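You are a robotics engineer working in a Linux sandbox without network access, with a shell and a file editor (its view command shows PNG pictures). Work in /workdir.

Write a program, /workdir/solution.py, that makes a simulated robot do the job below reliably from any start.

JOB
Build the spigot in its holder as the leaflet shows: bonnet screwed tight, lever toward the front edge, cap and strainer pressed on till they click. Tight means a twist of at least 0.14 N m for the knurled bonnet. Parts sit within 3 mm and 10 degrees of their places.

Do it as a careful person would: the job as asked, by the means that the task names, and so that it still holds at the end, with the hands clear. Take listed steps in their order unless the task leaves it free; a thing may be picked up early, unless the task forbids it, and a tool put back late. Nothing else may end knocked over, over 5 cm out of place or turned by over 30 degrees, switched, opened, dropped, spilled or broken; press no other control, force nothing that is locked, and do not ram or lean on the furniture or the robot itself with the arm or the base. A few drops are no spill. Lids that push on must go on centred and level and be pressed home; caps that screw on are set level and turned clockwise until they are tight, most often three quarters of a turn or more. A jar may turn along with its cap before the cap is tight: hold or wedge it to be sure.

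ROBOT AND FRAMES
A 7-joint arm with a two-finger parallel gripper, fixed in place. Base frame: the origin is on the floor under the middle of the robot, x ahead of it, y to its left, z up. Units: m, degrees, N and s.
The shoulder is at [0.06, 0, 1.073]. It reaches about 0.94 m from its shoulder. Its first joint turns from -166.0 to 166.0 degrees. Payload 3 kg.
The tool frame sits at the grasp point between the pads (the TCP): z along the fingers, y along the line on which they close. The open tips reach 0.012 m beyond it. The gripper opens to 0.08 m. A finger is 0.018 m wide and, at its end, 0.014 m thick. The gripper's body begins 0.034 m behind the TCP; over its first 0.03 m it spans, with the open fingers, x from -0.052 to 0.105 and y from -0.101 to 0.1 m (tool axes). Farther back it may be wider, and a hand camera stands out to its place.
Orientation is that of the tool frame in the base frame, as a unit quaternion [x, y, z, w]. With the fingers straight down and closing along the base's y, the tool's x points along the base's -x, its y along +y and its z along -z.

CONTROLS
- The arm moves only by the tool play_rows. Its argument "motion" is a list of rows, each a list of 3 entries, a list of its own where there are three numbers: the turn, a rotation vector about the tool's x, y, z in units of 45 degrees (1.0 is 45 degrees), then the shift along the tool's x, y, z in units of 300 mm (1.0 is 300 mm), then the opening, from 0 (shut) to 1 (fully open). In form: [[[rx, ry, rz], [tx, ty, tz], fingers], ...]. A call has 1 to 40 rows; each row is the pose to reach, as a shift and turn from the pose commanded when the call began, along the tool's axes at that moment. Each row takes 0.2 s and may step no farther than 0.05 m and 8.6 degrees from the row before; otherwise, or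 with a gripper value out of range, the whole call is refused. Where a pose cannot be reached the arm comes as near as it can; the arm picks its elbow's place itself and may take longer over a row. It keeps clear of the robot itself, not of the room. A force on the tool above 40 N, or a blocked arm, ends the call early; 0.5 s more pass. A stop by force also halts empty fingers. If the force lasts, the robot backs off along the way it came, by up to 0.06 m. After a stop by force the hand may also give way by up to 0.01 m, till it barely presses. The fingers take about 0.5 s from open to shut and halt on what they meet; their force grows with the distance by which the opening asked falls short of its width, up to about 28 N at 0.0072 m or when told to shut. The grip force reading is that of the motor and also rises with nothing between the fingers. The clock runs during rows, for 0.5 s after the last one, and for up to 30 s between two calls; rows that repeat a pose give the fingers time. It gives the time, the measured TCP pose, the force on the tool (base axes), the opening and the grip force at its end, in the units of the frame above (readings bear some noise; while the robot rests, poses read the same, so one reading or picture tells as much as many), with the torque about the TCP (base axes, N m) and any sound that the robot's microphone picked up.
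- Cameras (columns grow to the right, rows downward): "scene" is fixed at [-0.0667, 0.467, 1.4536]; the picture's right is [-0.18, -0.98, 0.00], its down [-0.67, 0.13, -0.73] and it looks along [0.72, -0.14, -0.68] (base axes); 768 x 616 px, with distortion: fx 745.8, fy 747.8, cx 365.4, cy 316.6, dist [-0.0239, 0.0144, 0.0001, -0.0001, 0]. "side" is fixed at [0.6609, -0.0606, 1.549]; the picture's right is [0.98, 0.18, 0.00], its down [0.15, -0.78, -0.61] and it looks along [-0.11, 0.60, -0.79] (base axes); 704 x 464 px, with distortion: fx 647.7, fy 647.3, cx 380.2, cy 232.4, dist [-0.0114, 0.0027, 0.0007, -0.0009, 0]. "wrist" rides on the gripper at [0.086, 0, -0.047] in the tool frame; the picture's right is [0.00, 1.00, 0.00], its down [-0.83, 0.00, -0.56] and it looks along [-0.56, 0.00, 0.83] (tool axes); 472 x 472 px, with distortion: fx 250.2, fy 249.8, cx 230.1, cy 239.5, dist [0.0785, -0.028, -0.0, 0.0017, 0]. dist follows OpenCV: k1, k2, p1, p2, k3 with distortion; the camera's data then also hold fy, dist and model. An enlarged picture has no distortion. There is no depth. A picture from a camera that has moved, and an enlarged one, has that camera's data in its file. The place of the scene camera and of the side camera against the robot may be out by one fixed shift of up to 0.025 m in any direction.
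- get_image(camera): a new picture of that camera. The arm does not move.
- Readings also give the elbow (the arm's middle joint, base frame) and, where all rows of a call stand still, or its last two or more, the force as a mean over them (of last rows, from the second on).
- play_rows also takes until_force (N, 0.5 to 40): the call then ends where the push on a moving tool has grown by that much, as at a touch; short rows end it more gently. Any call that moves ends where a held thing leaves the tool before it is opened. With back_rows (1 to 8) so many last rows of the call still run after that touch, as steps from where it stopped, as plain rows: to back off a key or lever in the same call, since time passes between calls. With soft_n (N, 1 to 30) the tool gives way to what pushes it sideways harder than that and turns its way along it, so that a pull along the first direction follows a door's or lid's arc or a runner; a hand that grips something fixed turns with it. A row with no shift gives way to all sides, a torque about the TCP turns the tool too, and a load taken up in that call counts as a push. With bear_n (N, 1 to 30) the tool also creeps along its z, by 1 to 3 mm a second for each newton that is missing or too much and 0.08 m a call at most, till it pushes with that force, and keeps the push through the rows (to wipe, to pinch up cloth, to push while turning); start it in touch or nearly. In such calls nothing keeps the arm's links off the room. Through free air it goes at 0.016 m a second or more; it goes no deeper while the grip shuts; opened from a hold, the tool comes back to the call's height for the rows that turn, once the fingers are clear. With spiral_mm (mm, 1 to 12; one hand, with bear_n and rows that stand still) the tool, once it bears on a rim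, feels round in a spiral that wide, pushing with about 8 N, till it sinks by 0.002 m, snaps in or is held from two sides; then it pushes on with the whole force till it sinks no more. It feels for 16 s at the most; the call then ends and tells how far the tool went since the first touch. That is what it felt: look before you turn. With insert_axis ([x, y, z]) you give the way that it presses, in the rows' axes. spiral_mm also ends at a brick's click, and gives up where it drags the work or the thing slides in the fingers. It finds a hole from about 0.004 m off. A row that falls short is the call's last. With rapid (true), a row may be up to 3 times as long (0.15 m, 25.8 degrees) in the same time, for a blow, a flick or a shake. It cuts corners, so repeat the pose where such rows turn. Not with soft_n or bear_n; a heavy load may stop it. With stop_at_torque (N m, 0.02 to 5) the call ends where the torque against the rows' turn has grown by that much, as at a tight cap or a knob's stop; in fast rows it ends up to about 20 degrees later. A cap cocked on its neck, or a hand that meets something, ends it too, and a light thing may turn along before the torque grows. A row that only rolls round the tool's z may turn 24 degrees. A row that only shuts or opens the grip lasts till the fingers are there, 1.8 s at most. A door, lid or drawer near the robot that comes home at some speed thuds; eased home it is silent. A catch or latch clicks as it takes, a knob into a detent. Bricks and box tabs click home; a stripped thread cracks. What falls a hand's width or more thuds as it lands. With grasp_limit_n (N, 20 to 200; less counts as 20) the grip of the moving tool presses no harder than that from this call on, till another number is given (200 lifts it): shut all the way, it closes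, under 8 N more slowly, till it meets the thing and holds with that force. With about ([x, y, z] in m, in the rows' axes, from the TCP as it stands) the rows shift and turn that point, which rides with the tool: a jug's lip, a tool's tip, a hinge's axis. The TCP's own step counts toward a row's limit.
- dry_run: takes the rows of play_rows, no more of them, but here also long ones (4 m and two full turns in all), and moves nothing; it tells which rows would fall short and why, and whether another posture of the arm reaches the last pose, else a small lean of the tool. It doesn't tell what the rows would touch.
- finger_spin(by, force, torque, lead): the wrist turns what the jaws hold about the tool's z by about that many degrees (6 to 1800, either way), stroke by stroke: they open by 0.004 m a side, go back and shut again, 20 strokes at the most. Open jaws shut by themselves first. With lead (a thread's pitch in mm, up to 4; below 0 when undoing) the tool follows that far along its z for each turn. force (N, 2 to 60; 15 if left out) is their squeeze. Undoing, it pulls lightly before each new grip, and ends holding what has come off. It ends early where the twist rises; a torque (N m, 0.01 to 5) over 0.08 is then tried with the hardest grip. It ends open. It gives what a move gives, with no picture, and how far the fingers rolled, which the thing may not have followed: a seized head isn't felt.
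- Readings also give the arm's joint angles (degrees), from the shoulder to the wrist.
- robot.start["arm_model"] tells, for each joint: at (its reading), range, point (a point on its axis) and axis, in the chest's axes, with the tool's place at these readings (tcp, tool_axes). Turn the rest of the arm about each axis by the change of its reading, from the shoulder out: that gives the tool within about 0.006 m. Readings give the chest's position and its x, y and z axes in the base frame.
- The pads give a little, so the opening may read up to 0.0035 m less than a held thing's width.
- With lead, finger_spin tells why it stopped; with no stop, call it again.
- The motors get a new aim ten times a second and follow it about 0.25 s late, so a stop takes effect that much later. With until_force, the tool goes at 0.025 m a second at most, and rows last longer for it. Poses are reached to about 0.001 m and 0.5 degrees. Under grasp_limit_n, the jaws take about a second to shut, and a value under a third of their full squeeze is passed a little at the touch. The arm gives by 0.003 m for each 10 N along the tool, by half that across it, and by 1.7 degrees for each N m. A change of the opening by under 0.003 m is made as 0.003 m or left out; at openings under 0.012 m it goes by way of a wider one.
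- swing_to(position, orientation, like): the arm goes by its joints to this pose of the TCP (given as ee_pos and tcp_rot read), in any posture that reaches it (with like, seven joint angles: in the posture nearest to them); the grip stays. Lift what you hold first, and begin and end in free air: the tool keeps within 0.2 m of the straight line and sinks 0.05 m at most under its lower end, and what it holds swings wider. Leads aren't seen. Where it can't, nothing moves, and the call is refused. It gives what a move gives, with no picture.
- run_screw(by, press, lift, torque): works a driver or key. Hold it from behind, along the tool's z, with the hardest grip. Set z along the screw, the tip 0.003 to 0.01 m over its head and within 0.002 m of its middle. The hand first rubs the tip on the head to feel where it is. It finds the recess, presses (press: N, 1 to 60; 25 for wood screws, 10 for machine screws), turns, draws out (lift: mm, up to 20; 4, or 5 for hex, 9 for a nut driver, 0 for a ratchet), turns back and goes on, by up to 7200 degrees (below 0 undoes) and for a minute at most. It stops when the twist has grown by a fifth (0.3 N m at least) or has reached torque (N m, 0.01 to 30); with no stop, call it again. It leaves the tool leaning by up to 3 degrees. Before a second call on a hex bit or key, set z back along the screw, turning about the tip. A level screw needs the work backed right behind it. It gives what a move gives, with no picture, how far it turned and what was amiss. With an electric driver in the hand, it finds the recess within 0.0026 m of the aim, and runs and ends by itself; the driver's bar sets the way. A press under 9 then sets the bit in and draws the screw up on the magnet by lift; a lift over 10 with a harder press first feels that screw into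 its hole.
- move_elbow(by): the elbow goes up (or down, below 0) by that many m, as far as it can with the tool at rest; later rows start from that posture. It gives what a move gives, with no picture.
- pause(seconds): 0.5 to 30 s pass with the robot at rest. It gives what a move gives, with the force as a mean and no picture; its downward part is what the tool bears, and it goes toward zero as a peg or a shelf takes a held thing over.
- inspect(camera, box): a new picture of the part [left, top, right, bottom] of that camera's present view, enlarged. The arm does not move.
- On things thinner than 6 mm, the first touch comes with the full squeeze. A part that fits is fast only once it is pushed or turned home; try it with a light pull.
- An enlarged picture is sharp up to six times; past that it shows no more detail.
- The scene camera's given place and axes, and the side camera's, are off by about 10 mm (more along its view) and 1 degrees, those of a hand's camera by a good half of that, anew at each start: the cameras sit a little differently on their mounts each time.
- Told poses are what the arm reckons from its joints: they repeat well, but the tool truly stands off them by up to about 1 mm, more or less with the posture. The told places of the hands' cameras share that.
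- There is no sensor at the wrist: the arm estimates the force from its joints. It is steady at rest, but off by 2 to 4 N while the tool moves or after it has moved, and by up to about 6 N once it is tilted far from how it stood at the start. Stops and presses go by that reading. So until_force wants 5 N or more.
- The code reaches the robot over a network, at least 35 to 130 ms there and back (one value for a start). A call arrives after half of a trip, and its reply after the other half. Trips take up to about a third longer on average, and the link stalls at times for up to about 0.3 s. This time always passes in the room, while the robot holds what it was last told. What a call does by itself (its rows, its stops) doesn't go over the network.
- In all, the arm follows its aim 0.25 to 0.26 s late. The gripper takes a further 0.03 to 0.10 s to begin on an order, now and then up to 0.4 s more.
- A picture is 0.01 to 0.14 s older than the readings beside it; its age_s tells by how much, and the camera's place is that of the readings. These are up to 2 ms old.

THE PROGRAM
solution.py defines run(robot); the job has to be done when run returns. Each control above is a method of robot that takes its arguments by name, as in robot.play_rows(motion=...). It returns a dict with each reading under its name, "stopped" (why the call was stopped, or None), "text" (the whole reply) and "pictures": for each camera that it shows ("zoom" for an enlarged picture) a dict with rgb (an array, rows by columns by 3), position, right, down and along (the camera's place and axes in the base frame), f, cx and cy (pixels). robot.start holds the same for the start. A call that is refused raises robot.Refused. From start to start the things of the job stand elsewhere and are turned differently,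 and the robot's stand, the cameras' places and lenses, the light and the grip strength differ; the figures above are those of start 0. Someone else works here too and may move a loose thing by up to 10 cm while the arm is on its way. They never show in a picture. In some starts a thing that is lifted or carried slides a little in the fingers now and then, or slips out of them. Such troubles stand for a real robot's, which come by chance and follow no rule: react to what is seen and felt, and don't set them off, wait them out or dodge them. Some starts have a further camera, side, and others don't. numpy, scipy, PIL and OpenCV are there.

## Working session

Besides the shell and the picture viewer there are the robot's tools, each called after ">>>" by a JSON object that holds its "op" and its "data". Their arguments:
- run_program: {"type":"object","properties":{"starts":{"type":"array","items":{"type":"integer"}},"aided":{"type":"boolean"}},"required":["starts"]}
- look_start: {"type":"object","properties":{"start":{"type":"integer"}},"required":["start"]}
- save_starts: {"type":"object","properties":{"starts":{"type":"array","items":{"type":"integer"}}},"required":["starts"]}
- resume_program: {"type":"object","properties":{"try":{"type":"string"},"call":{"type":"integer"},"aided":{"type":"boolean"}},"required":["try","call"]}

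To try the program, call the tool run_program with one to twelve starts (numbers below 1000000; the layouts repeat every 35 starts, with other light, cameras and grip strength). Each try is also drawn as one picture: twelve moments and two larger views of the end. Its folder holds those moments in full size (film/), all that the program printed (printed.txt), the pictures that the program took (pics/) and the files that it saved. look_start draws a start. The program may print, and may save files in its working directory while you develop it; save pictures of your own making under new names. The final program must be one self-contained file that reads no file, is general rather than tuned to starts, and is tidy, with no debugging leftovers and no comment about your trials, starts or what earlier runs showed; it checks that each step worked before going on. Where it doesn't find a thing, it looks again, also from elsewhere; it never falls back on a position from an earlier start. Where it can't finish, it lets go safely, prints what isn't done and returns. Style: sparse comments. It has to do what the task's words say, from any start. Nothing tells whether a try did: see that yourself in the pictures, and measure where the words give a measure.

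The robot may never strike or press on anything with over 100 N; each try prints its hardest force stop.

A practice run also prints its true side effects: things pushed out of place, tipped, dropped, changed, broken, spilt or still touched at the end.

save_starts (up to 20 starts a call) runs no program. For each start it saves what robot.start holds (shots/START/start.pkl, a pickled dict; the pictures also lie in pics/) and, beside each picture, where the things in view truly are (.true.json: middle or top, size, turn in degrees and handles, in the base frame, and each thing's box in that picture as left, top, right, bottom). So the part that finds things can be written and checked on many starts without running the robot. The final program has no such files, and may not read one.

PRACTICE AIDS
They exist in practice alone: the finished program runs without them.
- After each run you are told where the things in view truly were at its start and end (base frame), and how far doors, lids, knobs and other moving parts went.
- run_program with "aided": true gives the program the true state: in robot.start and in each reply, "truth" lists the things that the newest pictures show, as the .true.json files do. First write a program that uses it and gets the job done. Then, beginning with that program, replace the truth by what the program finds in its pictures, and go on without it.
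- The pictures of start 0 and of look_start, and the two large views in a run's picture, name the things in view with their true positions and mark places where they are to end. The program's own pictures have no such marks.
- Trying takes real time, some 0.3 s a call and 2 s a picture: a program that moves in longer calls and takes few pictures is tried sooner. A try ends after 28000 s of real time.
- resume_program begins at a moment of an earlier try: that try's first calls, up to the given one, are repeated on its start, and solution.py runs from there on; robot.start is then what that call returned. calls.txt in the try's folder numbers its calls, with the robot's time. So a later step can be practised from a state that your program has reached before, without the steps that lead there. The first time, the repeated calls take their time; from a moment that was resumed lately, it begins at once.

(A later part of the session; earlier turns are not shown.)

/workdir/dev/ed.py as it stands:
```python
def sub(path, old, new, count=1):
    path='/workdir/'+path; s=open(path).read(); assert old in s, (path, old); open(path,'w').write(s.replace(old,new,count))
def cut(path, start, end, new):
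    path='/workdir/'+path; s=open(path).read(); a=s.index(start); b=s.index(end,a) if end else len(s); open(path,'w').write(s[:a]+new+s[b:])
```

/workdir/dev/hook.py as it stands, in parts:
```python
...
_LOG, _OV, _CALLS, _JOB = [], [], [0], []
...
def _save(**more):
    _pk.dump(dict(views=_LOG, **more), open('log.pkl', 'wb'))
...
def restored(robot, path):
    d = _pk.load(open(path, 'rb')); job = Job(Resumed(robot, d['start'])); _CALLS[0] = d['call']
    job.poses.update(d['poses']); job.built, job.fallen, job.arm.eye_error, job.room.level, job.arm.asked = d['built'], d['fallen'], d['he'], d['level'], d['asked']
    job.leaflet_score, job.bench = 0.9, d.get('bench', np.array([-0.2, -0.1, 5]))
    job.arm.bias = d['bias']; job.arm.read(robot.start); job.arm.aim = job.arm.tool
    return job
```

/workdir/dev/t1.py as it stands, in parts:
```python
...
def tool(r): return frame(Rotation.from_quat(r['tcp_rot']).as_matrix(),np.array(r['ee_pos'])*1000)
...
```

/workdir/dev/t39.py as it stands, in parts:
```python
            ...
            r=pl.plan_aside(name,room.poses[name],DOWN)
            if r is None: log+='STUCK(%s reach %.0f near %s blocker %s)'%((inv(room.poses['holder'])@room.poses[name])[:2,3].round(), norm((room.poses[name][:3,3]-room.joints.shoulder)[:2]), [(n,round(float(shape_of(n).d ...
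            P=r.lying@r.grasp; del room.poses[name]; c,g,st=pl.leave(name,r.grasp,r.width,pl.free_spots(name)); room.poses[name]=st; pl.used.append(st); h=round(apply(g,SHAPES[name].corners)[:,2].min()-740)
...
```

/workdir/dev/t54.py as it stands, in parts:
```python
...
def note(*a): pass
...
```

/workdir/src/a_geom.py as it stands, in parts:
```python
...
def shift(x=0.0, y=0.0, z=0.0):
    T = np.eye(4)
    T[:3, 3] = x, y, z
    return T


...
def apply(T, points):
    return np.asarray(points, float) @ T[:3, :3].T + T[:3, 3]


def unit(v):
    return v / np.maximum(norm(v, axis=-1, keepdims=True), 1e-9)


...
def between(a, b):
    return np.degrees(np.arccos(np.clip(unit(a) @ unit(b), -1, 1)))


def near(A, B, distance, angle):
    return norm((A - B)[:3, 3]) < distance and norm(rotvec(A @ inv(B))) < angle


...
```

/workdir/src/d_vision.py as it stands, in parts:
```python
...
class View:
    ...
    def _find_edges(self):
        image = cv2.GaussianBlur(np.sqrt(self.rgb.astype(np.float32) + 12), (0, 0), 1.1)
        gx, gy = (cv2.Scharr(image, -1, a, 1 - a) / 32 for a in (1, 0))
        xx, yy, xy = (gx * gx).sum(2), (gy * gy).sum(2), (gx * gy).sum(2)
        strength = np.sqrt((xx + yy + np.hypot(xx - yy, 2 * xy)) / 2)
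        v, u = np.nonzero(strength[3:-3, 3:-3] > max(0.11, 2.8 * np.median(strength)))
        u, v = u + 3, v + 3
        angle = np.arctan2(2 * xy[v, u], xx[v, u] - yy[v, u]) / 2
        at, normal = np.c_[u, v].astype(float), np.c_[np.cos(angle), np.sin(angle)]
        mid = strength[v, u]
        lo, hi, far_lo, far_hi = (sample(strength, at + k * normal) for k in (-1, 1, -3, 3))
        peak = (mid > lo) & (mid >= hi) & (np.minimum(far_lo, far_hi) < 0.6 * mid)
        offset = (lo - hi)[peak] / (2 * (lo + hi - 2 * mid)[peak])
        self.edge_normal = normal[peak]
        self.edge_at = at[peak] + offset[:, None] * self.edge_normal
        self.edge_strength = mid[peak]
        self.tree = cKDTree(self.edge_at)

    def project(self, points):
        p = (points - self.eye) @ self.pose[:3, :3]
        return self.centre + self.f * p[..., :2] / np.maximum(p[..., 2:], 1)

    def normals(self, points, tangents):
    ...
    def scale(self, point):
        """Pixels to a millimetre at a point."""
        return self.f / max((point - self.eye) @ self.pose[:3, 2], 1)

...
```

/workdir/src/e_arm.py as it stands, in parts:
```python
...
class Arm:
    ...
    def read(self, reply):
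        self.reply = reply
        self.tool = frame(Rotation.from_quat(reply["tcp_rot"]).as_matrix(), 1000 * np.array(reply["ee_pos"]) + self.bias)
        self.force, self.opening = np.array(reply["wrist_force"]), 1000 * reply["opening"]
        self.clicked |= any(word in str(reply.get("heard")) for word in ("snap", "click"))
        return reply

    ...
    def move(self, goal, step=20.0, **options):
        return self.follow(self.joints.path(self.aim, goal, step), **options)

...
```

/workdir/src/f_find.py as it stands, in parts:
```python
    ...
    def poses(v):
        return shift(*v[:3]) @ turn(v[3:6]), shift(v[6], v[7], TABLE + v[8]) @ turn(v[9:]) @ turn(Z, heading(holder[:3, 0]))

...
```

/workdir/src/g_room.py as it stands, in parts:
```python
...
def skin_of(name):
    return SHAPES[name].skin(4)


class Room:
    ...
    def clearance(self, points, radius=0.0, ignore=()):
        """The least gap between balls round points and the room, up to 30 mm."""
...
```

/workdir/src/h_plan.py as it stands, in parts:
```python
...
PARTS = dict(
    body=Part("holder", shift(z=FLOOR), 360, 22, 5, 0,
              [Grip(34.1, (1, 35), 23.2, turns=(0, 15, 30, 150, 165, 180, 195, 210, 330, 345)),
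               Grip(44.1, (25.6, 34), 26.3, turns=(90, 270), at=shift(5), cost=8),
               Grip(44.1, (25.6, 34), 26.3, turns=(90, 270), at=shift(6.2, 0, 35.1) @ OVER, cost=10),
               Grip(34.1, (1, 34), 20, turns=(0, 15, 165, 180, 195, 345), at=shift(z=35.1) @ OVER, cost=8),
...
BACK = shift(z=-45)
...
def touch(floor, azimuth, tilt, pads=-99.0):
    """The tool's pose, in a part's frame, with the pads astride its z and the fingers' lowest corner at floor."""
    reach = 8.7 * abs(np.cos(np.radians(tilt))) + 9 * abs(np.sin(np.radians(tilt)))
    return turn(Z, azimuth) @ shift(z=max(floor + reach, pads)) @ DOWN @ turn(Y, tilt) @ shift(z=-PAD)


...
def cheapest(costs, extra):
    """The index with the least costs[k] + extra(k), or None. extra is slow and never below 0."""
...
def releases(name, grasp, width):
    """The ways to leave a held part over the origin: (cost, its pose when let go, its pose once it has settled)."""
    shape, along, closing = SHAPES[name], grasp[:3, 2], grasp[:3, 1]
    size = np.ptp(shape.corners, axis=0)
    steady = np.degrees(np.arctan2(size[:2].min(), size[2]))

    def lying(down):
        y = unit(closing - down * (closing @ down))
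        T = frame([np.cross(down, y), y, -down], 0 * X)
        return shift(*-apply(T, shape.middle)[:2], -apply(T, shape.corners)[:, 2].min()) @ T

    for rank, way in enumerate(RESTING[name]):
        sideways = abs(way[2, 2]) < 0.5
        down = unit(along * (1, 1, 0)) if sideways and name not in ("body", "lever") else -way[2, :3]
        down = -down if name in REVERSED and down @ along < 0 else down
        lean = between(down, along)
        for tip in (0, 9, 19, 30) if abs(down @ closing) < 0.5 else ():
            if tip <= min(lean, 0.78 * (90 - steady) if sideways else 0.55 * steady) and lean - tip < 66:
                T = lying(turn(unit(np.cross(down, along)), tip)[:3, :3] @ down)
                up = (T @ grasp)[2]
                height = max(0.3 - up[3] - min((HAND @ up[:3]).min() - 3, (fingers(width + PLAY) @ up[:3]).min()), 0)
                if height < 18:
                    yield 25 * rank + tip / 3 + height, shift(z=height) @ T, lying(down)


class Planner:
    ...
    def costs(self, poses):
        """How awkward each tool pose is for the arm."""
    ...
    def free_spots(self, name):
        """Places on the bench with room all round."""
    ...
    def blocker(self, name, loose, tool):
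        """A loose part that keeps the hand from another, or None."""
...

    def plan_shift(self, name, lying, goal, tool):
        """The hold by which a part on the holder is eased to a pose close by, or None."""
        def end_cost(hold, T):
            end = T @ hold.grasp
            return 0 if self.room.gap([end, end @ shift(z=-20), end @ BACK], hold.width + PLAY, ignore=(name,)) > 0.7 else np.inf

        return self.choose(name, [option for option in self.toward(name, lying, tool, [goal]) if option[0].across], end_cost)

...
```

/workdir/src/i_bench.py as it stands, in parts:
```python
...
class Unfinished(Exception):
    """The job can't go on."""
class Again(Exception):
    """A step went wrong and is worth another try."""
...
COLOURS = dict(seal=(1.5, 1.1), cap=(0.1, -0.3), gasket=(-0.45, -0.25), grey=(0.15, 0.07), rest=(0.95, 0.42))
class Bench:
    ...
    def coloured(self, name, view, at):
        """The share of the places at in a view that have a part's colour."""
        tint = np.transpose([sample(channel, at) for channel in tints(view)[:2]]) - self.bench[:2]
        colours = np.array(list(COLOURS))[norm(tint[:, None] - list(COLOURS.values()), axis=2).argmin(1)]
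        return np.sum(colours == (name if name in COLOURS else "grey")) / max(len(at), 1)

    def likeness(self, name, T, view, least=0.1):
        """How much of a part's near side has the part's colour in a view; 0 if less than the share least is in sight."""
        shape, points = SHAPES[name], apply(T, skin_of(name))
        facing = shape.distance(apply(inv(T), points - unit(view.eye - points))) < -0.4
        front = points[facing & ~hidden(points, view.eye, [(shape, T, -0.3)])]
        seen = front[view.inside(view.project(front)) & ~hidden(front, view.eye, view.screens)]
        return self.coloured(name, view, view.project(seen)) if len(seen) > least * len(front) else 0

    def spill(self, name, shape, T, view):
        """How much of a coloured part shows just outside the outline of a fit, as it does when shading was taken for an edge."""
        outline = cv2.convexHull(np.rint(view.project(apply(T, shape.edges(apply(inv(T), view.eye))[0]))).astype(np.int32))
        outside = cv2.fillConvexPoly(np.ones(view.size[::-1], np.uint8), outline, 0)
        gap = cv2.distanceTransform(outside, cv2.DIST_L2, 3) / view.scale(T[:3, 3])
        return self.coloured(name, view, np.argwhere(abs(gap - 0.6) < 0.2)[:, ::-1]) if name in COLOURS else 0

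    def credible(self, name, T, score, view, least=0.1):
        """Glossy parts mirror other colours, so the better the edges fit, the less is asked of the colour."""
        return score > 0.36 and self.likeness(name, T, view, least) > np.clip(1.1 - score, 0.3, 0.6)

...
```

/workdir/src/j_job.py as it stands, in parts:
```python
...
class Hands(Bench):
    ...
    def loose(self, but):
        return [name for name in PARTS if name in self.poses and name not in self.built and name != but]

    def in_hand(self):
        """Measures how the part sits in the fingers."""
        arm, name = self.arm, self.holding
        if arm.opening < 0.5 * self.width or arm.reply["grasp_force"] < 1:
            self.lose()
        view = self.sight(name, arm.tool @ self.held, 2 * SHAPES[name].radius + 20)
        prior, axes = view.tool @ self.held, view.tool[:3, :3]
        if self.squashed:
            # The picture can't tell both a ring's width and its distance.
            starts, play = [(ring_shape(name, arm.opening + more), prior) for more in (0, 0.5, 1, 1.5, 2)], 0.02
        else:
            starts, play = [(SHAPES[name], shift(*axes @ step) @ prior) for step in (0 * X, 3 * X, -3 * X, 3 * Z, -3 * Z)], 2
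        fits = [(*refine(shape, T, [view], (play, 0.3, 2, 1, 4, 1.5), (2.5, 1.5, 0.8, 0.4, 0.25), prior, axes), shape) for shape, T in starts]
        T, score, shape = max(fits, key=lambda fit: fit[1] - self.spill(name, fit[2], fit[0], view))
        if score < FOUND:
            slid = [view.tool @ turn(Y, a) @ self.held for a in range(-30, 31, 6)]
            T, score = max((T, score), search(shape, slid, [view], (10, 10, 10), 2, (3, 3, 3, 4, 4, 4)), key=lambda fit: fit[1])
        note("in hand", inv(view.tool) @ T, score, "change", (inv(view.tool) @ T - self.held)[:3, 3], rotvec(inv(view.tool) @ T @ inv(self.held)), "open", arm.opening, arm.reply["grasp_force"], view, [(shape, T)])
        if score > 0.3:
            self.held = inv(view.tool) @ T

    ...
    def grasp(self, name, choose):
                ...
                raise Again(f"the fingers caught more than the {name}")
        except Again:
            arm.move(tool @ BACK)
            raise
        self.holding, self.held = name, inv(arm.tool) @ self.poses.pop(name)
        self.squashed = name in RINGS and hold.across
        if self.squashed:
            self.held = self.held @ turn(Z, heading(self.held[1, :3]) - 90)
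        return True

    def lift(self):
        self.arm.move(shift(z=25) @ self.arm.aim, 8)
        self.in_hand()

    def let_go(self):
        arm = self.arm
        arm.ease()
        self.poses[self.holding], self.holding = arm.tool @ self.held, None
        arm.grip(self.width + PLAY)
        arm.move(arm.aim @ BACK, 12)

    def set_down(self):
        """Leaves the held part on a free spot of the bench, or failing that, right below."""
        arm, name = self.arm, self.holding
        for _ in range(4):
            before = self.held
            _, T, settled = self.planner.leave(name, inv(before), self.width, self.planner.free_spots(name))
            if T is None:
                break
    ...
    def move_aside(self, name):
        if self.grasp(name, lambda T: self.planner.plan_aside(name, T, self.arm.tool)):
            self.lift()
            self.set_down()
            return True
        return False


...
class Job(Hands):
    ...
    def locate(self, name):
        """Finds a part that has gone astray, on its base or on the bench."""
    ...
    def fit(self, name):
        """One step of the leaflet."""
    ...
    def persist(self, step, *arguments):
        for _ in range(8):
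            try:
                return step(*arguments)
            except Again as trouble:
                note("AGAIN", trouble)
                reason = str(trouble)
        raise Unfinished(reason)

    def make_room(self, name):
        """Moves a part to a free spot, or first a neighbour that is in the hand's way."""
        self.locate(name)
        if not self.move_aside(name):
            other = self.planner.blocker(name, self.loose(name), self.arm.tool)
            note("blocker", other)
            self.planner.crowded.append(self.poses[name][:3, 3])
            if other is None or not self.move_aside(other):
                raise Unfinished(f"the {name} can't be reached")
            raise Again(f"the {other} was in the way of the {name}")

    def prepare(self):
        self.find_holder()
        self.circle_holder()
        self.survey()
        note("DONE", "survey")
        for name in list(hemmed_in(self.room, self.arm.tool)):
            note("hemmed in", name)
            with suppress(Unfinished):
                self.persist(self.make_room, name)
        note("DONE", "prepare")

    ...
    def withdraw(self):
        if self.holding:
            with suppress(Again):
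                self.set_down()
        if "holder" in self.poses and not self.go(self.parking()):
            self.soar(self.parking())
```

```bash
cd /workdir; cat > /tmp/e4.py <<'EOF'
exec(open('dev/ed.py').read())
cut('src/i_bench.py','''    def spill(self''','''    def credible(''','')
sub('src/i_bench.py','''        """The share of the places at in a view that have a part's colour."""''','''        """Which of the places at in a view have a part's colour."""''')
sub('src/i_bench.py','''        return np.sum(colours == (name if name in COLOURS else "grey")) / max(len(at), 1)''','''        return colours == (name if name in COLOURS else "grey")''')
sub('src/i_bench.py','''self.coloured(name, view, view.project(seen)) if len''','''self.coloured(name, view, view.project(seen)).mean() if len''')
sub('src/j_job.py','''key=lambda fit: fit[1] - self.spill(name, fit[2], fit[0], view))''','''key=lambda fit: fit[1])''')
sub('src/j_job.py','''        prior, axes = view.tool @ self.held, view.tool[:3, :3]
''','''        prior, axes = view.tool @ self.held, view.tool[:3, :3]
        if name == "gasket" and not self.squashed:
            # Seen edge on, the shading on its round wall would pass for its outline.
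            step = 0.6 * view.scale(prior[:3, 3]) * view.edge_normal
            view.drop_edges(self.coloured(name, view, view.edge_at + step) & self.coloured(name, view, view.edge_at - step))
''')
sub('src/d_vision.py','''        self.edge_strength = mid[peak]
        self.tree = cKDTree(self.edge_at)
''','''        self.tree = cKDTree(self.edge_at)

    def drop_edges(self, which):
        self.edge_at, self.edge_normal = self.edge_at[~which], self.edge_normal[~which]
        self.tree = cKDTree(self.edge_at)
''')
EOF
python3 /tmp/e4.py; grep -n edge_strength src/*.py; W=210 dev/n.sh 060_start57 "DONE seal" "DONE bonnet" | grep -v -E "again|stayed|push|  try"
```

```text
src/f_find.py:96:    edges[v, u] = np.minimum(view.edge_strength, 0.5)
c263 DONE seal
c263 bonnet plan lean 0 roll -33 G [-0.0 -0.0 19.5 | z 0.000 0.000 -1.000 yaw -135.0] 42.00
c265 bonnet lies [753.18 106.51 739.52 | 0.1 -0.1 -3.5] 0.80 change [-0.88 0.35 -0.15 | -0.0 0.3 0.3] #100
c265 bonnet plan lean 0 roll -33 G [-0.0 -0.0 19.5 | z 0.000 0.000 -1.000 yaw -135.0] 42.00
c268 bonnet lies [753.32 106.36 739.83 | 0.1 0.0 -3.5] 0.85 change [0.19 -0.10 0.31 | 0.1 0.0 -0.0] #101
c272 in hand [-0.5 -0.0 19.7 | z -0.004 -0.003 -1.000 yaw -135.2] 0.84 change [0.1, -0.0, -0.2] [-0.1, 0.0, 0.0] open 40.80 27.60 #102
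c272 bonnet deliver lean 1 roll -40 drop 6.0
c273    stopped: stopped in row 4: the held thing left the tool; the commanded pose is now the measured one [1.3, 0.5, 0.1]
c273    stuck stopped in row 4: the held thing left the tool; the commanded pose is now the measured one [752.5 98.6 837.2 | z -0.001 0.002 -1.000 yaw -138.6] [757.9 -38.2 880.1 | z 0.009 -0.001 -1.000 yaw -144
c273 AGAIN the bonnet has left the fingers
c278 spot [-165.0 140.0 14.0 | z 0.001 -0.000 1.000 yaw 45.0] bonnet 0.73 #104
c286 examined bonnet [-160.8 133.9 -0.3 | z 0.001 -0.000 1.000 yaw 45.0] [752.3 153.5 759.3 | z -0.007 -0.007 -1.000 yaw -174.4] 0.73 #105
c286 bonnet plan lean 45 roll 85 G [-0.0 -3.4 3.6 | z 0.000 0.707 0.707 yaw 90.0] 42.00
c289 bonnet lies [752.3 152.7 758.8 | z -0.008 -0.006 -1.000 yaw -174.5] 0.83 change [0.07 -0.80 0.52 | -0.0 0.0 0.1] #108
c289 bonnet plan lean 45 roll 85 G [-0.0 -2.3 4.7 | z 0.000 0.707 0.707 yaw 90.0] 42.00
c292 bonnet lies [752.3 152.4 758.9 | z 0.001 0.001 -1.000 yaw -174.5] 0.87 change [-0.02 -0.25 0.54 | -0.1 -0.0 0.0] #109
c296 in hand [4.6 -0.1 -1.7 | z -0.702 0.000 0.713 yaw -89.9] 0.84 change [-0.4, 0.1, 0.3] [-0.0, 0.2, -0.0] open 41.30 28.20 #110
c296 bonnet set down at [-149.9 5.0 25.9 | z -0.669 -0.668 -0.325 yaw 135.0] settles [-149.4 5.6 20.7 | z -0.707 -0.707 0.001 yaw 135.0]
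c302 in hand [4.7 -0.2 -1.7 | z -0.704 0.002 0.710 yaw -90.0] 0.77 change [0.1, -0.1, 0.1] [-0.0, -0.2, -0.1] open 41.30 27.90 #111
c306 AGAIN the bonnet had to be set down first
c306 bonnet plan lean 25 roll 3 G [-1.2 -4.4 20.6 | z 0.243 0.908 -0.342 yaw 75.0] 42.00
c311 bonnet lies [670.5 54.5 760.7 | z -0.999 -0.028 -0.029 yaw 91.6] 0.05 change [0.44 -0.36 -0.64 | -1.6 -1.6 -0.0] #112
c311 AGAIN the bonnet is not where it was
c316 spot [-180.0 -10.0 14.0 | z 0.001 -0.000 1.000 yaw 45.0] bonnet 0.87 #114
c324 examined bonnet [-170.7 -11.0 -0.3 | z 0.001 -0.000 1.000 yaw 45.0] [643.0 57.9 759.3 | z -0.008 -0.011 -1.000 yaw -176.2] 0.72 #115
c324 bonnet plan lean 46 roll -22 G [-2.0 1.2 4.7 | z 0.612 -0.354 0.707 yaw -30.0] 42.00
c327 bonnet lies [643.0 57.6 758.1 | z -0.006 -0.010 -1.000 yaw -176.1] 0.88 change [0.04 -0.28 1.23 | -0.1 -0.1 -0.1] #118
c327 bonnet plan lean 45 roll -23 G [-2.0 1.2 4.7 | z 0.612 -0.354 0.707 yaw -30.0] 42.00
c330 bonnet lies [643.3 57.8 758.5 | z -0.001 -0.001 -1.000 yaw -176.1] 0.90 change [-0.40 0.39 0.96 | 0.0 0.0 -0.0] #119
c334 in hand [4.2 -0.1 -1.1 | z -0.701 0.008 0.713 yaw 38.6] 0.77 change [-0.7, -0.5, 0.5] [-0.1, 0.2, -0.2] open 40.90 27.70 #120
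c334 bonnet set down at [-150.0 5.1 25.9 | z -0.663 -0.675 -0.325 yaw -15.3] settles [-149.4 5.7 20.7 | z -0.702 -0.712 0.001 yaw -44.7]
c338 in hand [4.1 -0.1 -1.1 | z -0.700 0.006 0.715 yaw 38.6] 0.74 change [-0.1, -0.1, 0.1] [0.0, 0.2, 0.1] open 40.90 27.50 #121
c341 AGAIN the bonnet had to be set down first
c341 bonnet plan lean 25 roll 3 G [-3.2 3.2 20.6 | z 0.664 -0.664 -0.342 yaw -45.0] 42.00
c346 bonnet lies [667.7 62.5 760.2 | z -1.000 -0.013 0.009 yaw -90.1] 0.10 change [-4.06 -7.30 2.03 | -0.5 -0.3 0.0] #122
c346 AGAIN the bonnet is not where it was
c351 spot [-160.0 15.0 14.0 | z 0.001 -0.000 1.000 yaw 45.0] bonnet 0.65 #124
c352 spot [-157.4 16.5 20.9 | z 0.001 -0.000 1.000 yaw 45.0] bonnet 0.68 #125
c360 examined bonnet [-163.9 9.4 -0.3 | z 0.001 -0.000 1.000 yaw 45.0] [676.9 67.9 759.9 | z -0.999 -0.038 0.009 yaw 108.0] 0.71 #126
c360 bonnet plan lean 34 roll 4 G [-6.1 1.6 10.7 | z 0.837 -0.224 -0.500 yaw -15.0] 42.00
c363 bonnet lies [676.1 67.8 760.3 | z -0.999 -0.040 0.011 yaw 111.4] 0.82 change [-0.41 0.03 0.85 | -0.1 -0.1 -0.0] #129
c363 bonnet plan lean 33 roll 4 G [-5.2 1.4 10.1 | z 0.837 -0.224 -0.500 yaw -15.0] 42.00
c366 bonnet lies [676.0 67.8 760.3 | z -0.999 -0.037 0.008 yaw 106.6] 0.85 change [0.09 -0.02 0.10 | 0.2 0.2 -0.0] #130
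c370 in hand [-6.1 -0.1 9.7 | z 0.876 0.003 -0.483 yaw -28.9] 0.81 change [-0.1, 0.1, -0.1] [0.0, -1.0, 0.1] open 41.30 28.00 #131
c370 bonnet deliver lean 61 roll -71 drop 6.0
c373    elbow raised 59.54 [26.4, 44.2, -23.4, 92.7, -31.2, 57.8, -33.6]
c375 in hand [-6.3 -0.1 9.8 | z 0.886 -0.001 -0.464 yaw -30.1] 0.93 change [-0.3, 0.0, 0.1] [-0.1, -1.2, -0.2] open 41.30 27.80 #132
c379 in hand [-6.3 -0.1 9.8 | z 0.886 0.001 -0.464 yaw -30.0] 0.92 change [0.0, -0.0, 0.0] [0.0, -0.0, 0.1] open 41.30 28.00 #135
c382 in hand [-6.4 -0.1 9.7 | z 0.888 0.001 -0.461 yaw -30.1] 0.91 change [-0.0, 0.0, -0.1] [-0.0, -0.2, -0.0] open 41.30 28.10 #136
c382 bonnet inserted [0.07 0.23 5.11 | 0.2 0.3 -0.2] [0.9, 1.4, 1.2] False
c387 bonnet on base [0.3 -0.2 5.4 | z -0.000 0.008 1.000 yaw -40.8] 0.85 #139
c393    spin None 720.00 6 [771.7 -54.6 821.1 | z 0.011 -0.009 -1.000 yaw -144.4] .3449, -0.03, 1.2301]
c394    spin the twist at the wrist rose to the torque asked for 358.00 5 [771.0 -53.7 819.7 | z 0.019 -0.010 -1.000 yaw -167.0] 2]
c398 bonnet on base [0.2 0.0 -0.2 | z 0.005 0.003 1.000 yaw -40.8] 0.80 #144
c399 core after bonnet [-0.9 0.5 37.8 | z 0.003 -0.002 1.000 yaw -90.0] 0.79 #145
c399 DONE bonnet
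```

```bash
cd /workdir; cat > /tmp/e5.py <<'EOF'
exec(open('dev/ed.py').read())
sub('src/d_vision.py','''        self.edge_normal = normal[peak]
''','''        self.edge_normal, self.edge_strength = normal[peak], mid[peak]
''')
sub('src/d_vision.py','''        self.edge_at, self.edge_normal = self.edge_at[~which], self.edge_normal[~which]
''','''        self.edge_at, self.edge_normal, self.edge_strength = (a[~which] for a in (self.edge_at, self.edge_normal, self.edge_strength))
''')
sub('src/h_plan.py','for tip in (0, 9, 19, 30) if','for tip in (0, 9, 14, 19, 29) if')
sub('src/h_plan.py','0.78 * (90 - steady)','0.65 * (90 - steady)')
EOF
python3 /tmp/e5.py; export OMP_NUM_THREADS=1; (for a in "bonnet 2" "body 3"; do timeout 200 python3 dev/t39.py $a 20 3 31; done > /tmp/a.txt &  for a in "cap 2" "strainer 2"; do timeout 200 python3 dev/t39.py $a 20 3 ; done > /tmp/b.txt; wait); cat /tmp/a.txt /tmp/b.txt | cut -c1-520; cat src/f_find.py
```

```text
bonnet 2 20 aside(45>31w42 z0 tip14 h0) 33>60w42 4s | aside(45>31w42 z0 tip14 h0) 33>60w42 3s | aside(45>31w42 z0 tip14 h0) 30>60w42 3s | aside(45>31w42 z0 tip14 h0) 33>60w42 4s
bonnet 2 3 aside(45>31w42 z0 tip14 h0) 33>60w42 5s | aside(45>31w42 z0 tip14 h0) 33>60w42 6s | aside(45>31w42 z0 tip14 h0) 33>60w42 5s | aside(45>31w42 z0 tip14 h0) 33>60w42 4s
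bonnet 2 31 aside(45>31w42 z0 tip14 h0) 33>60w42 4s | aside(45>31w42 z0 tip14 h0) 33>60w42 5s | aside(45>31w42 z0 tip14 h0) 33>60w42 7s | aside(45>31w42 z0 tip14 h0) 33>60w42 4s
body 3 20 aside(0>0w34 z-1 tip0 h0) aside(29>32w44 z0 tip29 h0) aside(30>41w44 z1 tip19 h1) 0>0w34 7s | aside(25>36w44 z0 tip29 h0) aside(30>41w44 z1 tip19 h1) 0>0w34 5s | aside(40>31w44 z0 tip19 h0) aside(10>61w44 z1 tip19 h0) 0>0w34 4s | aside(34>27w44 z0 tip29 h0) aside(0>0w44 z0 tip0 h0) aside(20>51w44 z1 tip19 h0) 0>0w34 8s
body 3 3 aside(10>61w44 z0 tip19 h0) aside(0>0w44 z0 tip0 h0) aside(38>38w44 z1 tip14 h0) 0>0w34 4s | aside(0>0w34 z-1 tip0 h0) aside(52>29w44 z0 tip9 h0) aside(0>0w44 z0 tip0 h0) aside(38>38w44 z1 tip14 h0) 0>0w34 6s | aside(4>65w44 z0 tip29 h0) aside(0>0w44 z0 tip0 h0) aside(38>38w44 z1 tip14 h0) 0>0w34 5s | aside(25>36w44 z0 tip29 h0) aside(0>0w44 z0 tip0 h0) aside(38>38w44 z1 tip14 h0) 0>0w34 4s
body 3 31 aside(20>41w44 z0 tip29 h0) aside(20>51w44 z1 tip19 h0) 0>0w34 4s | aside(20>41w44 z0 tip29 h0) aside(20>51w44 z1 tip19 h0) 0>0w34 3s | aside(20>41w44 z0 tip29 h0) aside(20>51w44 z1 tip19 h0) 0>0w34 3s | aside(20>41w44 z0 tip29 h9) aside(0>0w44 z0 tip0 h0) aside(20>51w44 z1 tip19 h0) 0>0w34 4s
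cap 2 20 aside(45>26w17 z0 tip19 h1) 30>60w17 4s | aside(45>26w17 z0 tip19 h1) 30>60w17 2s | aside(45>26w17 z0 tip19 h1) 30>60w17 2s | aside(45>26w17 z0 tip19 h1) 30>60w17 2s
cap 2 3 aside(45>26w17 z0 tip19 h1) 30>60w17 3s | aside(45>26w17 z0 tip19 h1) 30>60w17 3s | aside(45>26w17 z0 tip19 h1) 30>60w17 5s | aside(45>26w17 z0 tip19 h1) 30>60w17 5s
strainer 2 20 aside(60>21w23 z0 tip9 h0) 30>30w23 11s | aside(30>46w23 z0 tip14 h0) 10>11w23 15s | aside(30>46w23 z0 tip14 h0) 10>11w23 13s | aside(30>46w23 z0 tip14 h0) 10>11w23 12s
strainer 2 3 aside(45>26w23 z0 tip19 h0) 20>28w23 13s | aside(60>21w23 z0 tip9 h0) 20>28w23 15s | aside(30>46w23 z0 tip14 h0) 10>11w23 18s | aside(45>26w23 z0 tip19 h0) 20>28w23 13s


# ---------------------------------------------------------------- finding things

RING = np.array([turn(Z, a)[:3, 0] for a in range(0, 360, 20)])


def tints(view):
    """Redness against blue and against green for each pixel, as logs of ratios, and the log of brightness."""
    r, g, b = np.log(cv2.GaussianBlur(view.rgb.astype(np.float32), (0, 0), 1.0) + 6).transpose(2, 0, 1)
    return r - b, r - g, (r + g + b) / 3


def shares(view, mask, points):
    """For each row of points, the share that falls on a mask."""
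    at = view.project(points)
    u, v = np.clip(np.rint(at).astype(int), 0, view.size - 1).transpose(2, 0, 1)
    return (mask[v, u] & view.inside(at)).mean(1)


def peaks(places, score, least, apart, count):
    """The places with the highest scores, keeping apart."""
    score, found = score.copy(), []
    while len(found) < count and score.max(initial=0) > least:
        found.append(places[score.argmax()])
        score[norm(places - found[-1], axis=1) < apart] = 0
    return found


def covered(view, things, margin):
    """Which pixels show one of things, a list of (shape, pose), or lie within margin of it."""
    mask = np.zeros(view.rgb.shape[:2], np.uint8)
    for shape, T in things:
        for corners in shape.hulls:
            at = np.clip(view.project(apply(T, corners)), -3e4, 3e4)
            cv2.fillConvexPoly(mask, cv2.convexHull(at.astype(np.int32)), 1)
    return cv2.dilate(mask, np.ones((2 * margin + 1,) * 2, np.uint8)) > 0


def holder_spots(view, shoulder):
    """Places in reach where something of the holder's colour and size stands on the bench, the likeliest first."""
    places = np.r_[shoulder[:2], TABLE] + grid((900, 900, 0), 8)
    places = places[(norm(places - shoulder, axis=1) < 950) & view.inside(view.project(places))]
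    warmth, redness, light = tints(view)
    brown = (warmth > 0.25) & (redness > 0.17) & (light < np.percentile(light, 90) - 0.45)
    score = shares(view, brown, places[:, None] + np.vstack([22 * RING + 8 * Z, 22 * RING + 45 * Z, 36 * RING + 8 * Z]))
    score *= shares(view, warmth < 0.05, places[:, None] + np.vstack([95 * RING, 125 * RING]))
    return peaks(places, score, 0.15, 70, 3)


def arrow_first(view, holder):
    """The holder's pose, or its half turn: the one that has the blue arrow where the picture shows it."""
    weights = np.array([(2, 1, 1), (1, 2, 1), (1, 1, 2), (4 / 3,) * 3]) / 4
    warmth = tints(view)[0]
    return min((holder, holder @ turn(Z, 180)), key=lambda T: sample(warmth, view.project(apply(T, weights @ ARROW))).mean())


def bench_tints(view, holder):
    at = view.project(apply(holder, grid((250, 150, 0), 10)))
    at = at[view.inside(at)]
    return np.array([np.median(sample(tint, at) if len(at) else tint) for tint in tints(view)])


def against_bench(view, holder):
    """The tints of a view less those of the bench round the holder."""
    return np.array(tints(view)) - bench_tints(view, holder)[:, None, None]


def find_leaflet(view, holder):
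    """Where the bench's colour gives way to the leaflet's behind the holder: (pose, score)."""
    warmth = against_bench(view, holder)[0]
    poses = np.array([holder @ shift(y=y) @ turn(Z, a) for y in range(100, 340, 4) for a in range(-30, 31, 2)])
    face, front = (np.array([(x, y, z) for x in range(-140, 141, 20) for y, z in row])
                   for row in ([(4, 5), (9, 12)], [(-6, 0), (-16, 0)]))
    face, front = (points @ poses[:, :3, :3].transpose(0, 2, 1) + poses[:, None, :3, 3] for points in (face, front))
    score = shares(view, warmth > 0.22, face) * shares(view, warmth < 0.22, front)
    return poses[score.argmax()], score.max()


def find_bottles(view, holder):
    """Places where a light, round cap stands over a dark shoulder, as seen from above."""
    warmth, _, light = against_bench(view, holder)
    centre = view.on_level(view.centre, holder[2, 3])
    offsets = grid((220, 220, 0), 2)
    places = (centre + offsets)[:, None]
    score = sweep(SHAPES["bottle"], shift(*centre), [view], offsets, 3.5)
    score *= shares(view, light > 0, places + np.vstack([4 * RING[::3], 10 * RING[::2]]) + 145 * Z)
    score *= shares(view, (warmth > 0.3) & (light < -0.15), places + 18 * RING + 80 * Z)
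    return peaks(places[:, 0], score, 0.3, 50, 6)


def part_spots(view, holder, known, least):
    """Places on the bench with edges that none of the known things explains, the likeliest first."""
    u, v = np.rint(view.edge_at).astype(int).T
    edges = np.zeros(view.rgb.shape[:2], np.float32)
    edges[v, u] = np.minimum(view.edge_strength, 0.5)
    explained = covered(view, known, 3)
    places = apply(holder, grid((380, 280, 0), 5) + 14 * Z)
    places = places[view.inside(view.project(places))]
    density = sample(cv2.GaussianBlur(edges * ~explained, (0, 0), 7), view.project(places))
    bench = shares(view, (abs(against_bench(view, holder)[0]) < 0.25) | explained, places[:, None] + np.vstack([45 * RING, 70 * RING]))
    return peaks(places, np.minimum(density, 0.03 + density / 5) * bench ** 2, least, 28, 30)


def calibrate(sightings, pads, holder):
    """The wrist camera's error on its mount and the holder's pose that suit all that the camera saw.

    sightings of the holder and pads, those of the open fingers, are lists of (view, pose)."""
    terms = []
    for name, seen in ("holder", sightings), ("pads", pads):
        shape = SHAPES[name]
        for view, T in seen:
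            stiffness = pull(view, T, *visible(shape, T, view), apply(T, shape.middle), 0.25)[0]
            weight = np.linalg.cholesky(inv(inv(stiffness + 1e-3 * np.eye(6)) + 0.005 * np.eye(6))).T
            terms.append((shape.middle, view.tool, inv(view.pose) @ T, weight, name == "pads"))

    def poses(v):
        return shift(*v[:3]) @ turn(v[3:6]), shift(v[6], v[7], TABLE + v[8]) @ turn(v[9:]) @ turn(Z, heading(holder[:3, 0]))

    def residuals(v):
        error, H = poses(v)
        out = [v[:3] / 6, v[3:6] / 0.6, v[8:11] / (0.7, 0.1, 0.1)]
        for middle, tool, relative, weight, own in terms:
            T, expected = tool @ MOUNT @ error @ relative, tool if own else H
            out.append(weight @ np.r_[apply(T, middle) - apply(expected, middle), rotvec(T @ inv(expected))])
        return np.concatenate(out)

    fit = least_squares(residuals, np.r_[np.zeros(6), holder[:2, 3], np.zeros(4)], loss="soft_l1", f_scale=2)
    return *poses(fit.x), fit.fun[9:].std()
```

```bash
cd /workdir; cat dev/run_h1.py; cat > /tmp/e6.py <<'EOF'
exec(open('dev/ed.py').read())
sub('src/h_plan.py','''    def plan_shift(self''','''    def plan_shove(self, name):
        """For a part that can't be taken: the shut fingers' pose behind it and their push toward a free spot, or None."""
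        room, spots = self.room, np.array(self.free_spots(name))
        skin = apply(room.poses[name], skin_of(name))
        foot = np.r_[skin.mean(0)[:2], skin[:, 2].min()]
        pushes = [70 * way for way in RING if room.clearance(np.vstack([skin + k * way for k in (15, 35, 55)]), ignore=(name, "bench")) > 0]
        ways = [(shift(*foot + unit(push) * (((skin - foot) @ unit(push)).min() - 18)) @ touch(2, a, t), push)
                for push in pushes for a in range(0, 360, 30) for t in (0, 20, -20, 40, -40)]

        def extra(k):
            start, push = ways[k]
            end = shift(*push) @ start
            gap = min(room.gap([start, start @ shift(z=-20), start @ BACK], 0),
                      room.gap([shift(*push / 2) @ start, end, end @ BACK], 0, ignore=(name,)))
            return np.inf if gap < 1.5 else 3 * sum(near(T, start, 10, 30) for T in self.tried)

        if not ways:
            return None
        best = cheapest(self.costs([start for start, _ in ways]) + [norm(foot + push - spots, axis=1).min() / 10 for _, push in ways], extra)
        return None if best is None else ways[best]

    def plan_shift(self''')
sub('src/j_job.py','''            return True
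        return False


# ---------------------------------------------------------------- the job''','''            return True
        return False

    def shove(self, name):
        """Pushes a fallen part out into the open. False if there is no way to."""
        arm, way = self.arm, self.planner.plan_shove(name)
        if way is None:
            return False
        start, push, arm.asked = *way, 0
        note(name, "shove", start, push)
        self.planner.tried.append(start)
        if self.go(start @ BACK):
            if not arm.move(start, 4, until_force=8):
                arm.move(shift(*push) @ start, 4, until_force=8)
            arm.move(arm.aim @ BACK)
            self.last_seen[name] = self.poses.pop(name)[:3, 3] + 0.8 * push
        return True


# ---------------------------------------------------------------- the job''')
cut('src/j_job.py','''    def make_room(self''','''    def prepare(self''','''    def make_room(self, name):
        """Moves a part to a free spot, or first a neighbour that is in the hand's way."""
        self.locate(name)
        if self.move_aside(name):
            return
        other = self.planner.blocker(name, self.loose(name), self.arm.tool)
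        note("blocker", other)
        self.planner.crowded.append(self.poses[name][:3, 3])
        if other and self.move_aside(other):
            raise Again(f"the {other} was in the way of the {name}")
        if name in self.fallen and self.shove(name):
            raise Again(f"the {name} lies where it can't be taken")
        raise Unfinished(f"the {name} can't be reached")

''')
sub('src/j_job.py','for _ in range(8):\n            try:','for _ in range(12):\n            try:')
EOF
python3 /tmp/e6.py; cat > dev/run_h2.py <<'EOF'


def run(robot):
    job = restored(robot, '/workdir/runs/059_start20/state_prepare.pkl'); _CALLS[0] = 66
    job.last_seen['body'] = job.poses.pop('body')[:3, 3]; job.fallen.add('body')
    try:
        job.persist(job.fit, 'body')
        print('OK', job.doubts)
    except Exception as e:
        note('FAILED', _tb.format_exc()); print('FAILED', repr(e))
    job.withdraw(); _save(he=job.arm.eye_error, poses=job.poses, start=robot.start)
EOF
python3 - <<'EOF'
s=open('/workdir/dev/t39.py').read()
s=s.replace("            if r is None: log+='STUCK","""            if r is None and pl.blocker(name,[n for n in list(PARTS)[list(PARTS).index(name)+1:] if n in room.poses],DOWN) is None and (w:=pl.plan_shove(name)): room.poses[name]=shift(*0.75*w[1])@room.poses[name]; log+='SHOVE(lean %.0f %s) '%(between(-Z,w[0][:3,2]),(room.poses['holder'][:3,:3].T@w[1]).round()); continue
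            if r is None: log+='STUCK""")
open('/workdir/dev/t39.py','w').write(s)
EOF
OMP_NUM_THREADS=1 timeout 280 python3 dev/t39.py core 1 20 4 17 25 | tr '|' '\n' | grep -E "STUCK|LOOP|SHOVE"; dev/build.sh dev/run_h2.py
```

```text
def run(robot):
    import glob
    for path in glob.glob('/workdir/runs/056_start*/state_cap.pkl'):
        d = _pk.load(open(path, 'rb')); call = d['call']
        log = _pk.load(open(path.replace('state_cap', 'log'), 'rb'))['views']
        last = [v for v in log if v['call'] == call]
        if last and abs(np.array(last[-1]['joints']) - robot.start['joint angles']).max() < 0.5: break
    print(path); job = restored(robot, path)
    try:
        job.build()
        print('OK', job.doubts)
    except Exception as e:
        note('FAILED', _tb.format_exc()); print('FAILED', repr(e))
    try:
        job.withdraw()
    finally:
        _save(he=job.arm.eye_error, poses=job.poses, start=robot.start)
core 1 20 STUCK([140. -86.] reach 697 near [('lever', 27), ('cap', 28)] blocker lever) 6s 
 SHOVE(lean 20 [-12. -69.   0.]) STUCK([-219.  -18.] reach 559 near [('bottle 0', 65)] blocker None) 43s 
 STUCK([54. 56.] reach 787 near [('body', 54), ('liner', 64), ('strainer', 58), ('holder', 22), ('rest', 50)] blocker None) 12s
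2267 solution.py
```

>>> {"op": "resume_program", "data": {"try": "059_start20", "call": 66, "aided": true}}

```text
start 20: the program ran to its end; ended at 360 s after 105 calls; force stops 0; side effects: none; picture: runs/062_start20/film.png
truly, at the start (base frame, m): spigot body middle [0.224, 0.603, 0.758], turned -131.0 degrees; valve liner middle [0.241, 0.402, 0.755], turned 94.0 degrees; valve core middle [0.387, 0.386, 0.773], turned 166.0 degrees; stem seal middle [0.58, 0.696, 0.755], turned -9.0 degrees; spigot lever middle [0.562, 0.51, 0.746], turned -94.0 degrees; shank gasket middle [0.571, 0.642, 0.762], turned -99.0 degrees; knurled bonnet middle [0.416, 0.675, 0.75], turned -31.0 degrees; stem cap middle [0.593, 0.422, 0.748], turned -11.0 degrees; mesh strainer middle [0.566, 0.585, 0.757], turned 157.0 degrees; gift bottle middle [0.123, 0.465, 0.812], turned -25.0 degrees; carrying handle middle [-0.045, 0.426, 0.761], turned 90.0 degrees; handle rest middle [-0.045, 0.425, 0.749], turned 0.0 degrees; gift bottle middle [0.123, 0.55, 0.812], turned 0.0 degrees; carrier base middle [-0.045, 0.545, 0.746], turned 0.0 degrees; gift bottle middle [0.123, 0.635, 0.812], turned 25.0 degrees; handle knob middle [-0.105, 0.65, 0.75], turned 0.0 degrees
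truly, at the end (base frame, m): spigot body middle [0.435, 0.555, 0.792], turned 0.0 degrees; valve liner middle [0.241, 0.402, 0.755], turned 94.0 degrees; valve core middle [0.387, 0.386, 0.773], turned 166.0 degrees; stem seal middle [0.317, 0.469, 0.742], turned 90.0 degrees; spigot lever middle [0.562, 0.51, 0.746], turned -94.0 degrees; shank gasket middle [0.571, 0.642, 0.762], turned -99.0 degrees; knurled bonnet middle [0.416, 0.675, 0.75], turned -31.0 degrees; stem cap middle [0.593, 0.422, 0.748], turned -11.0 degrees; mesh strainer middle [0.566, 0.585, 0.757], turned 157.0 degrees; gift bottle middle [0.123, 0.465, 0.812], turned -25.0 degrees; gift bottle middle [0.123, 0.55, 0.812], turned 0.0 degrees; gift bottle middle [0.123, 0.635, 0.812], turned 25.0 degrees; parts rest middle [0.571, 0.641, 0.748], turned -9.0 degrees
OK []
```

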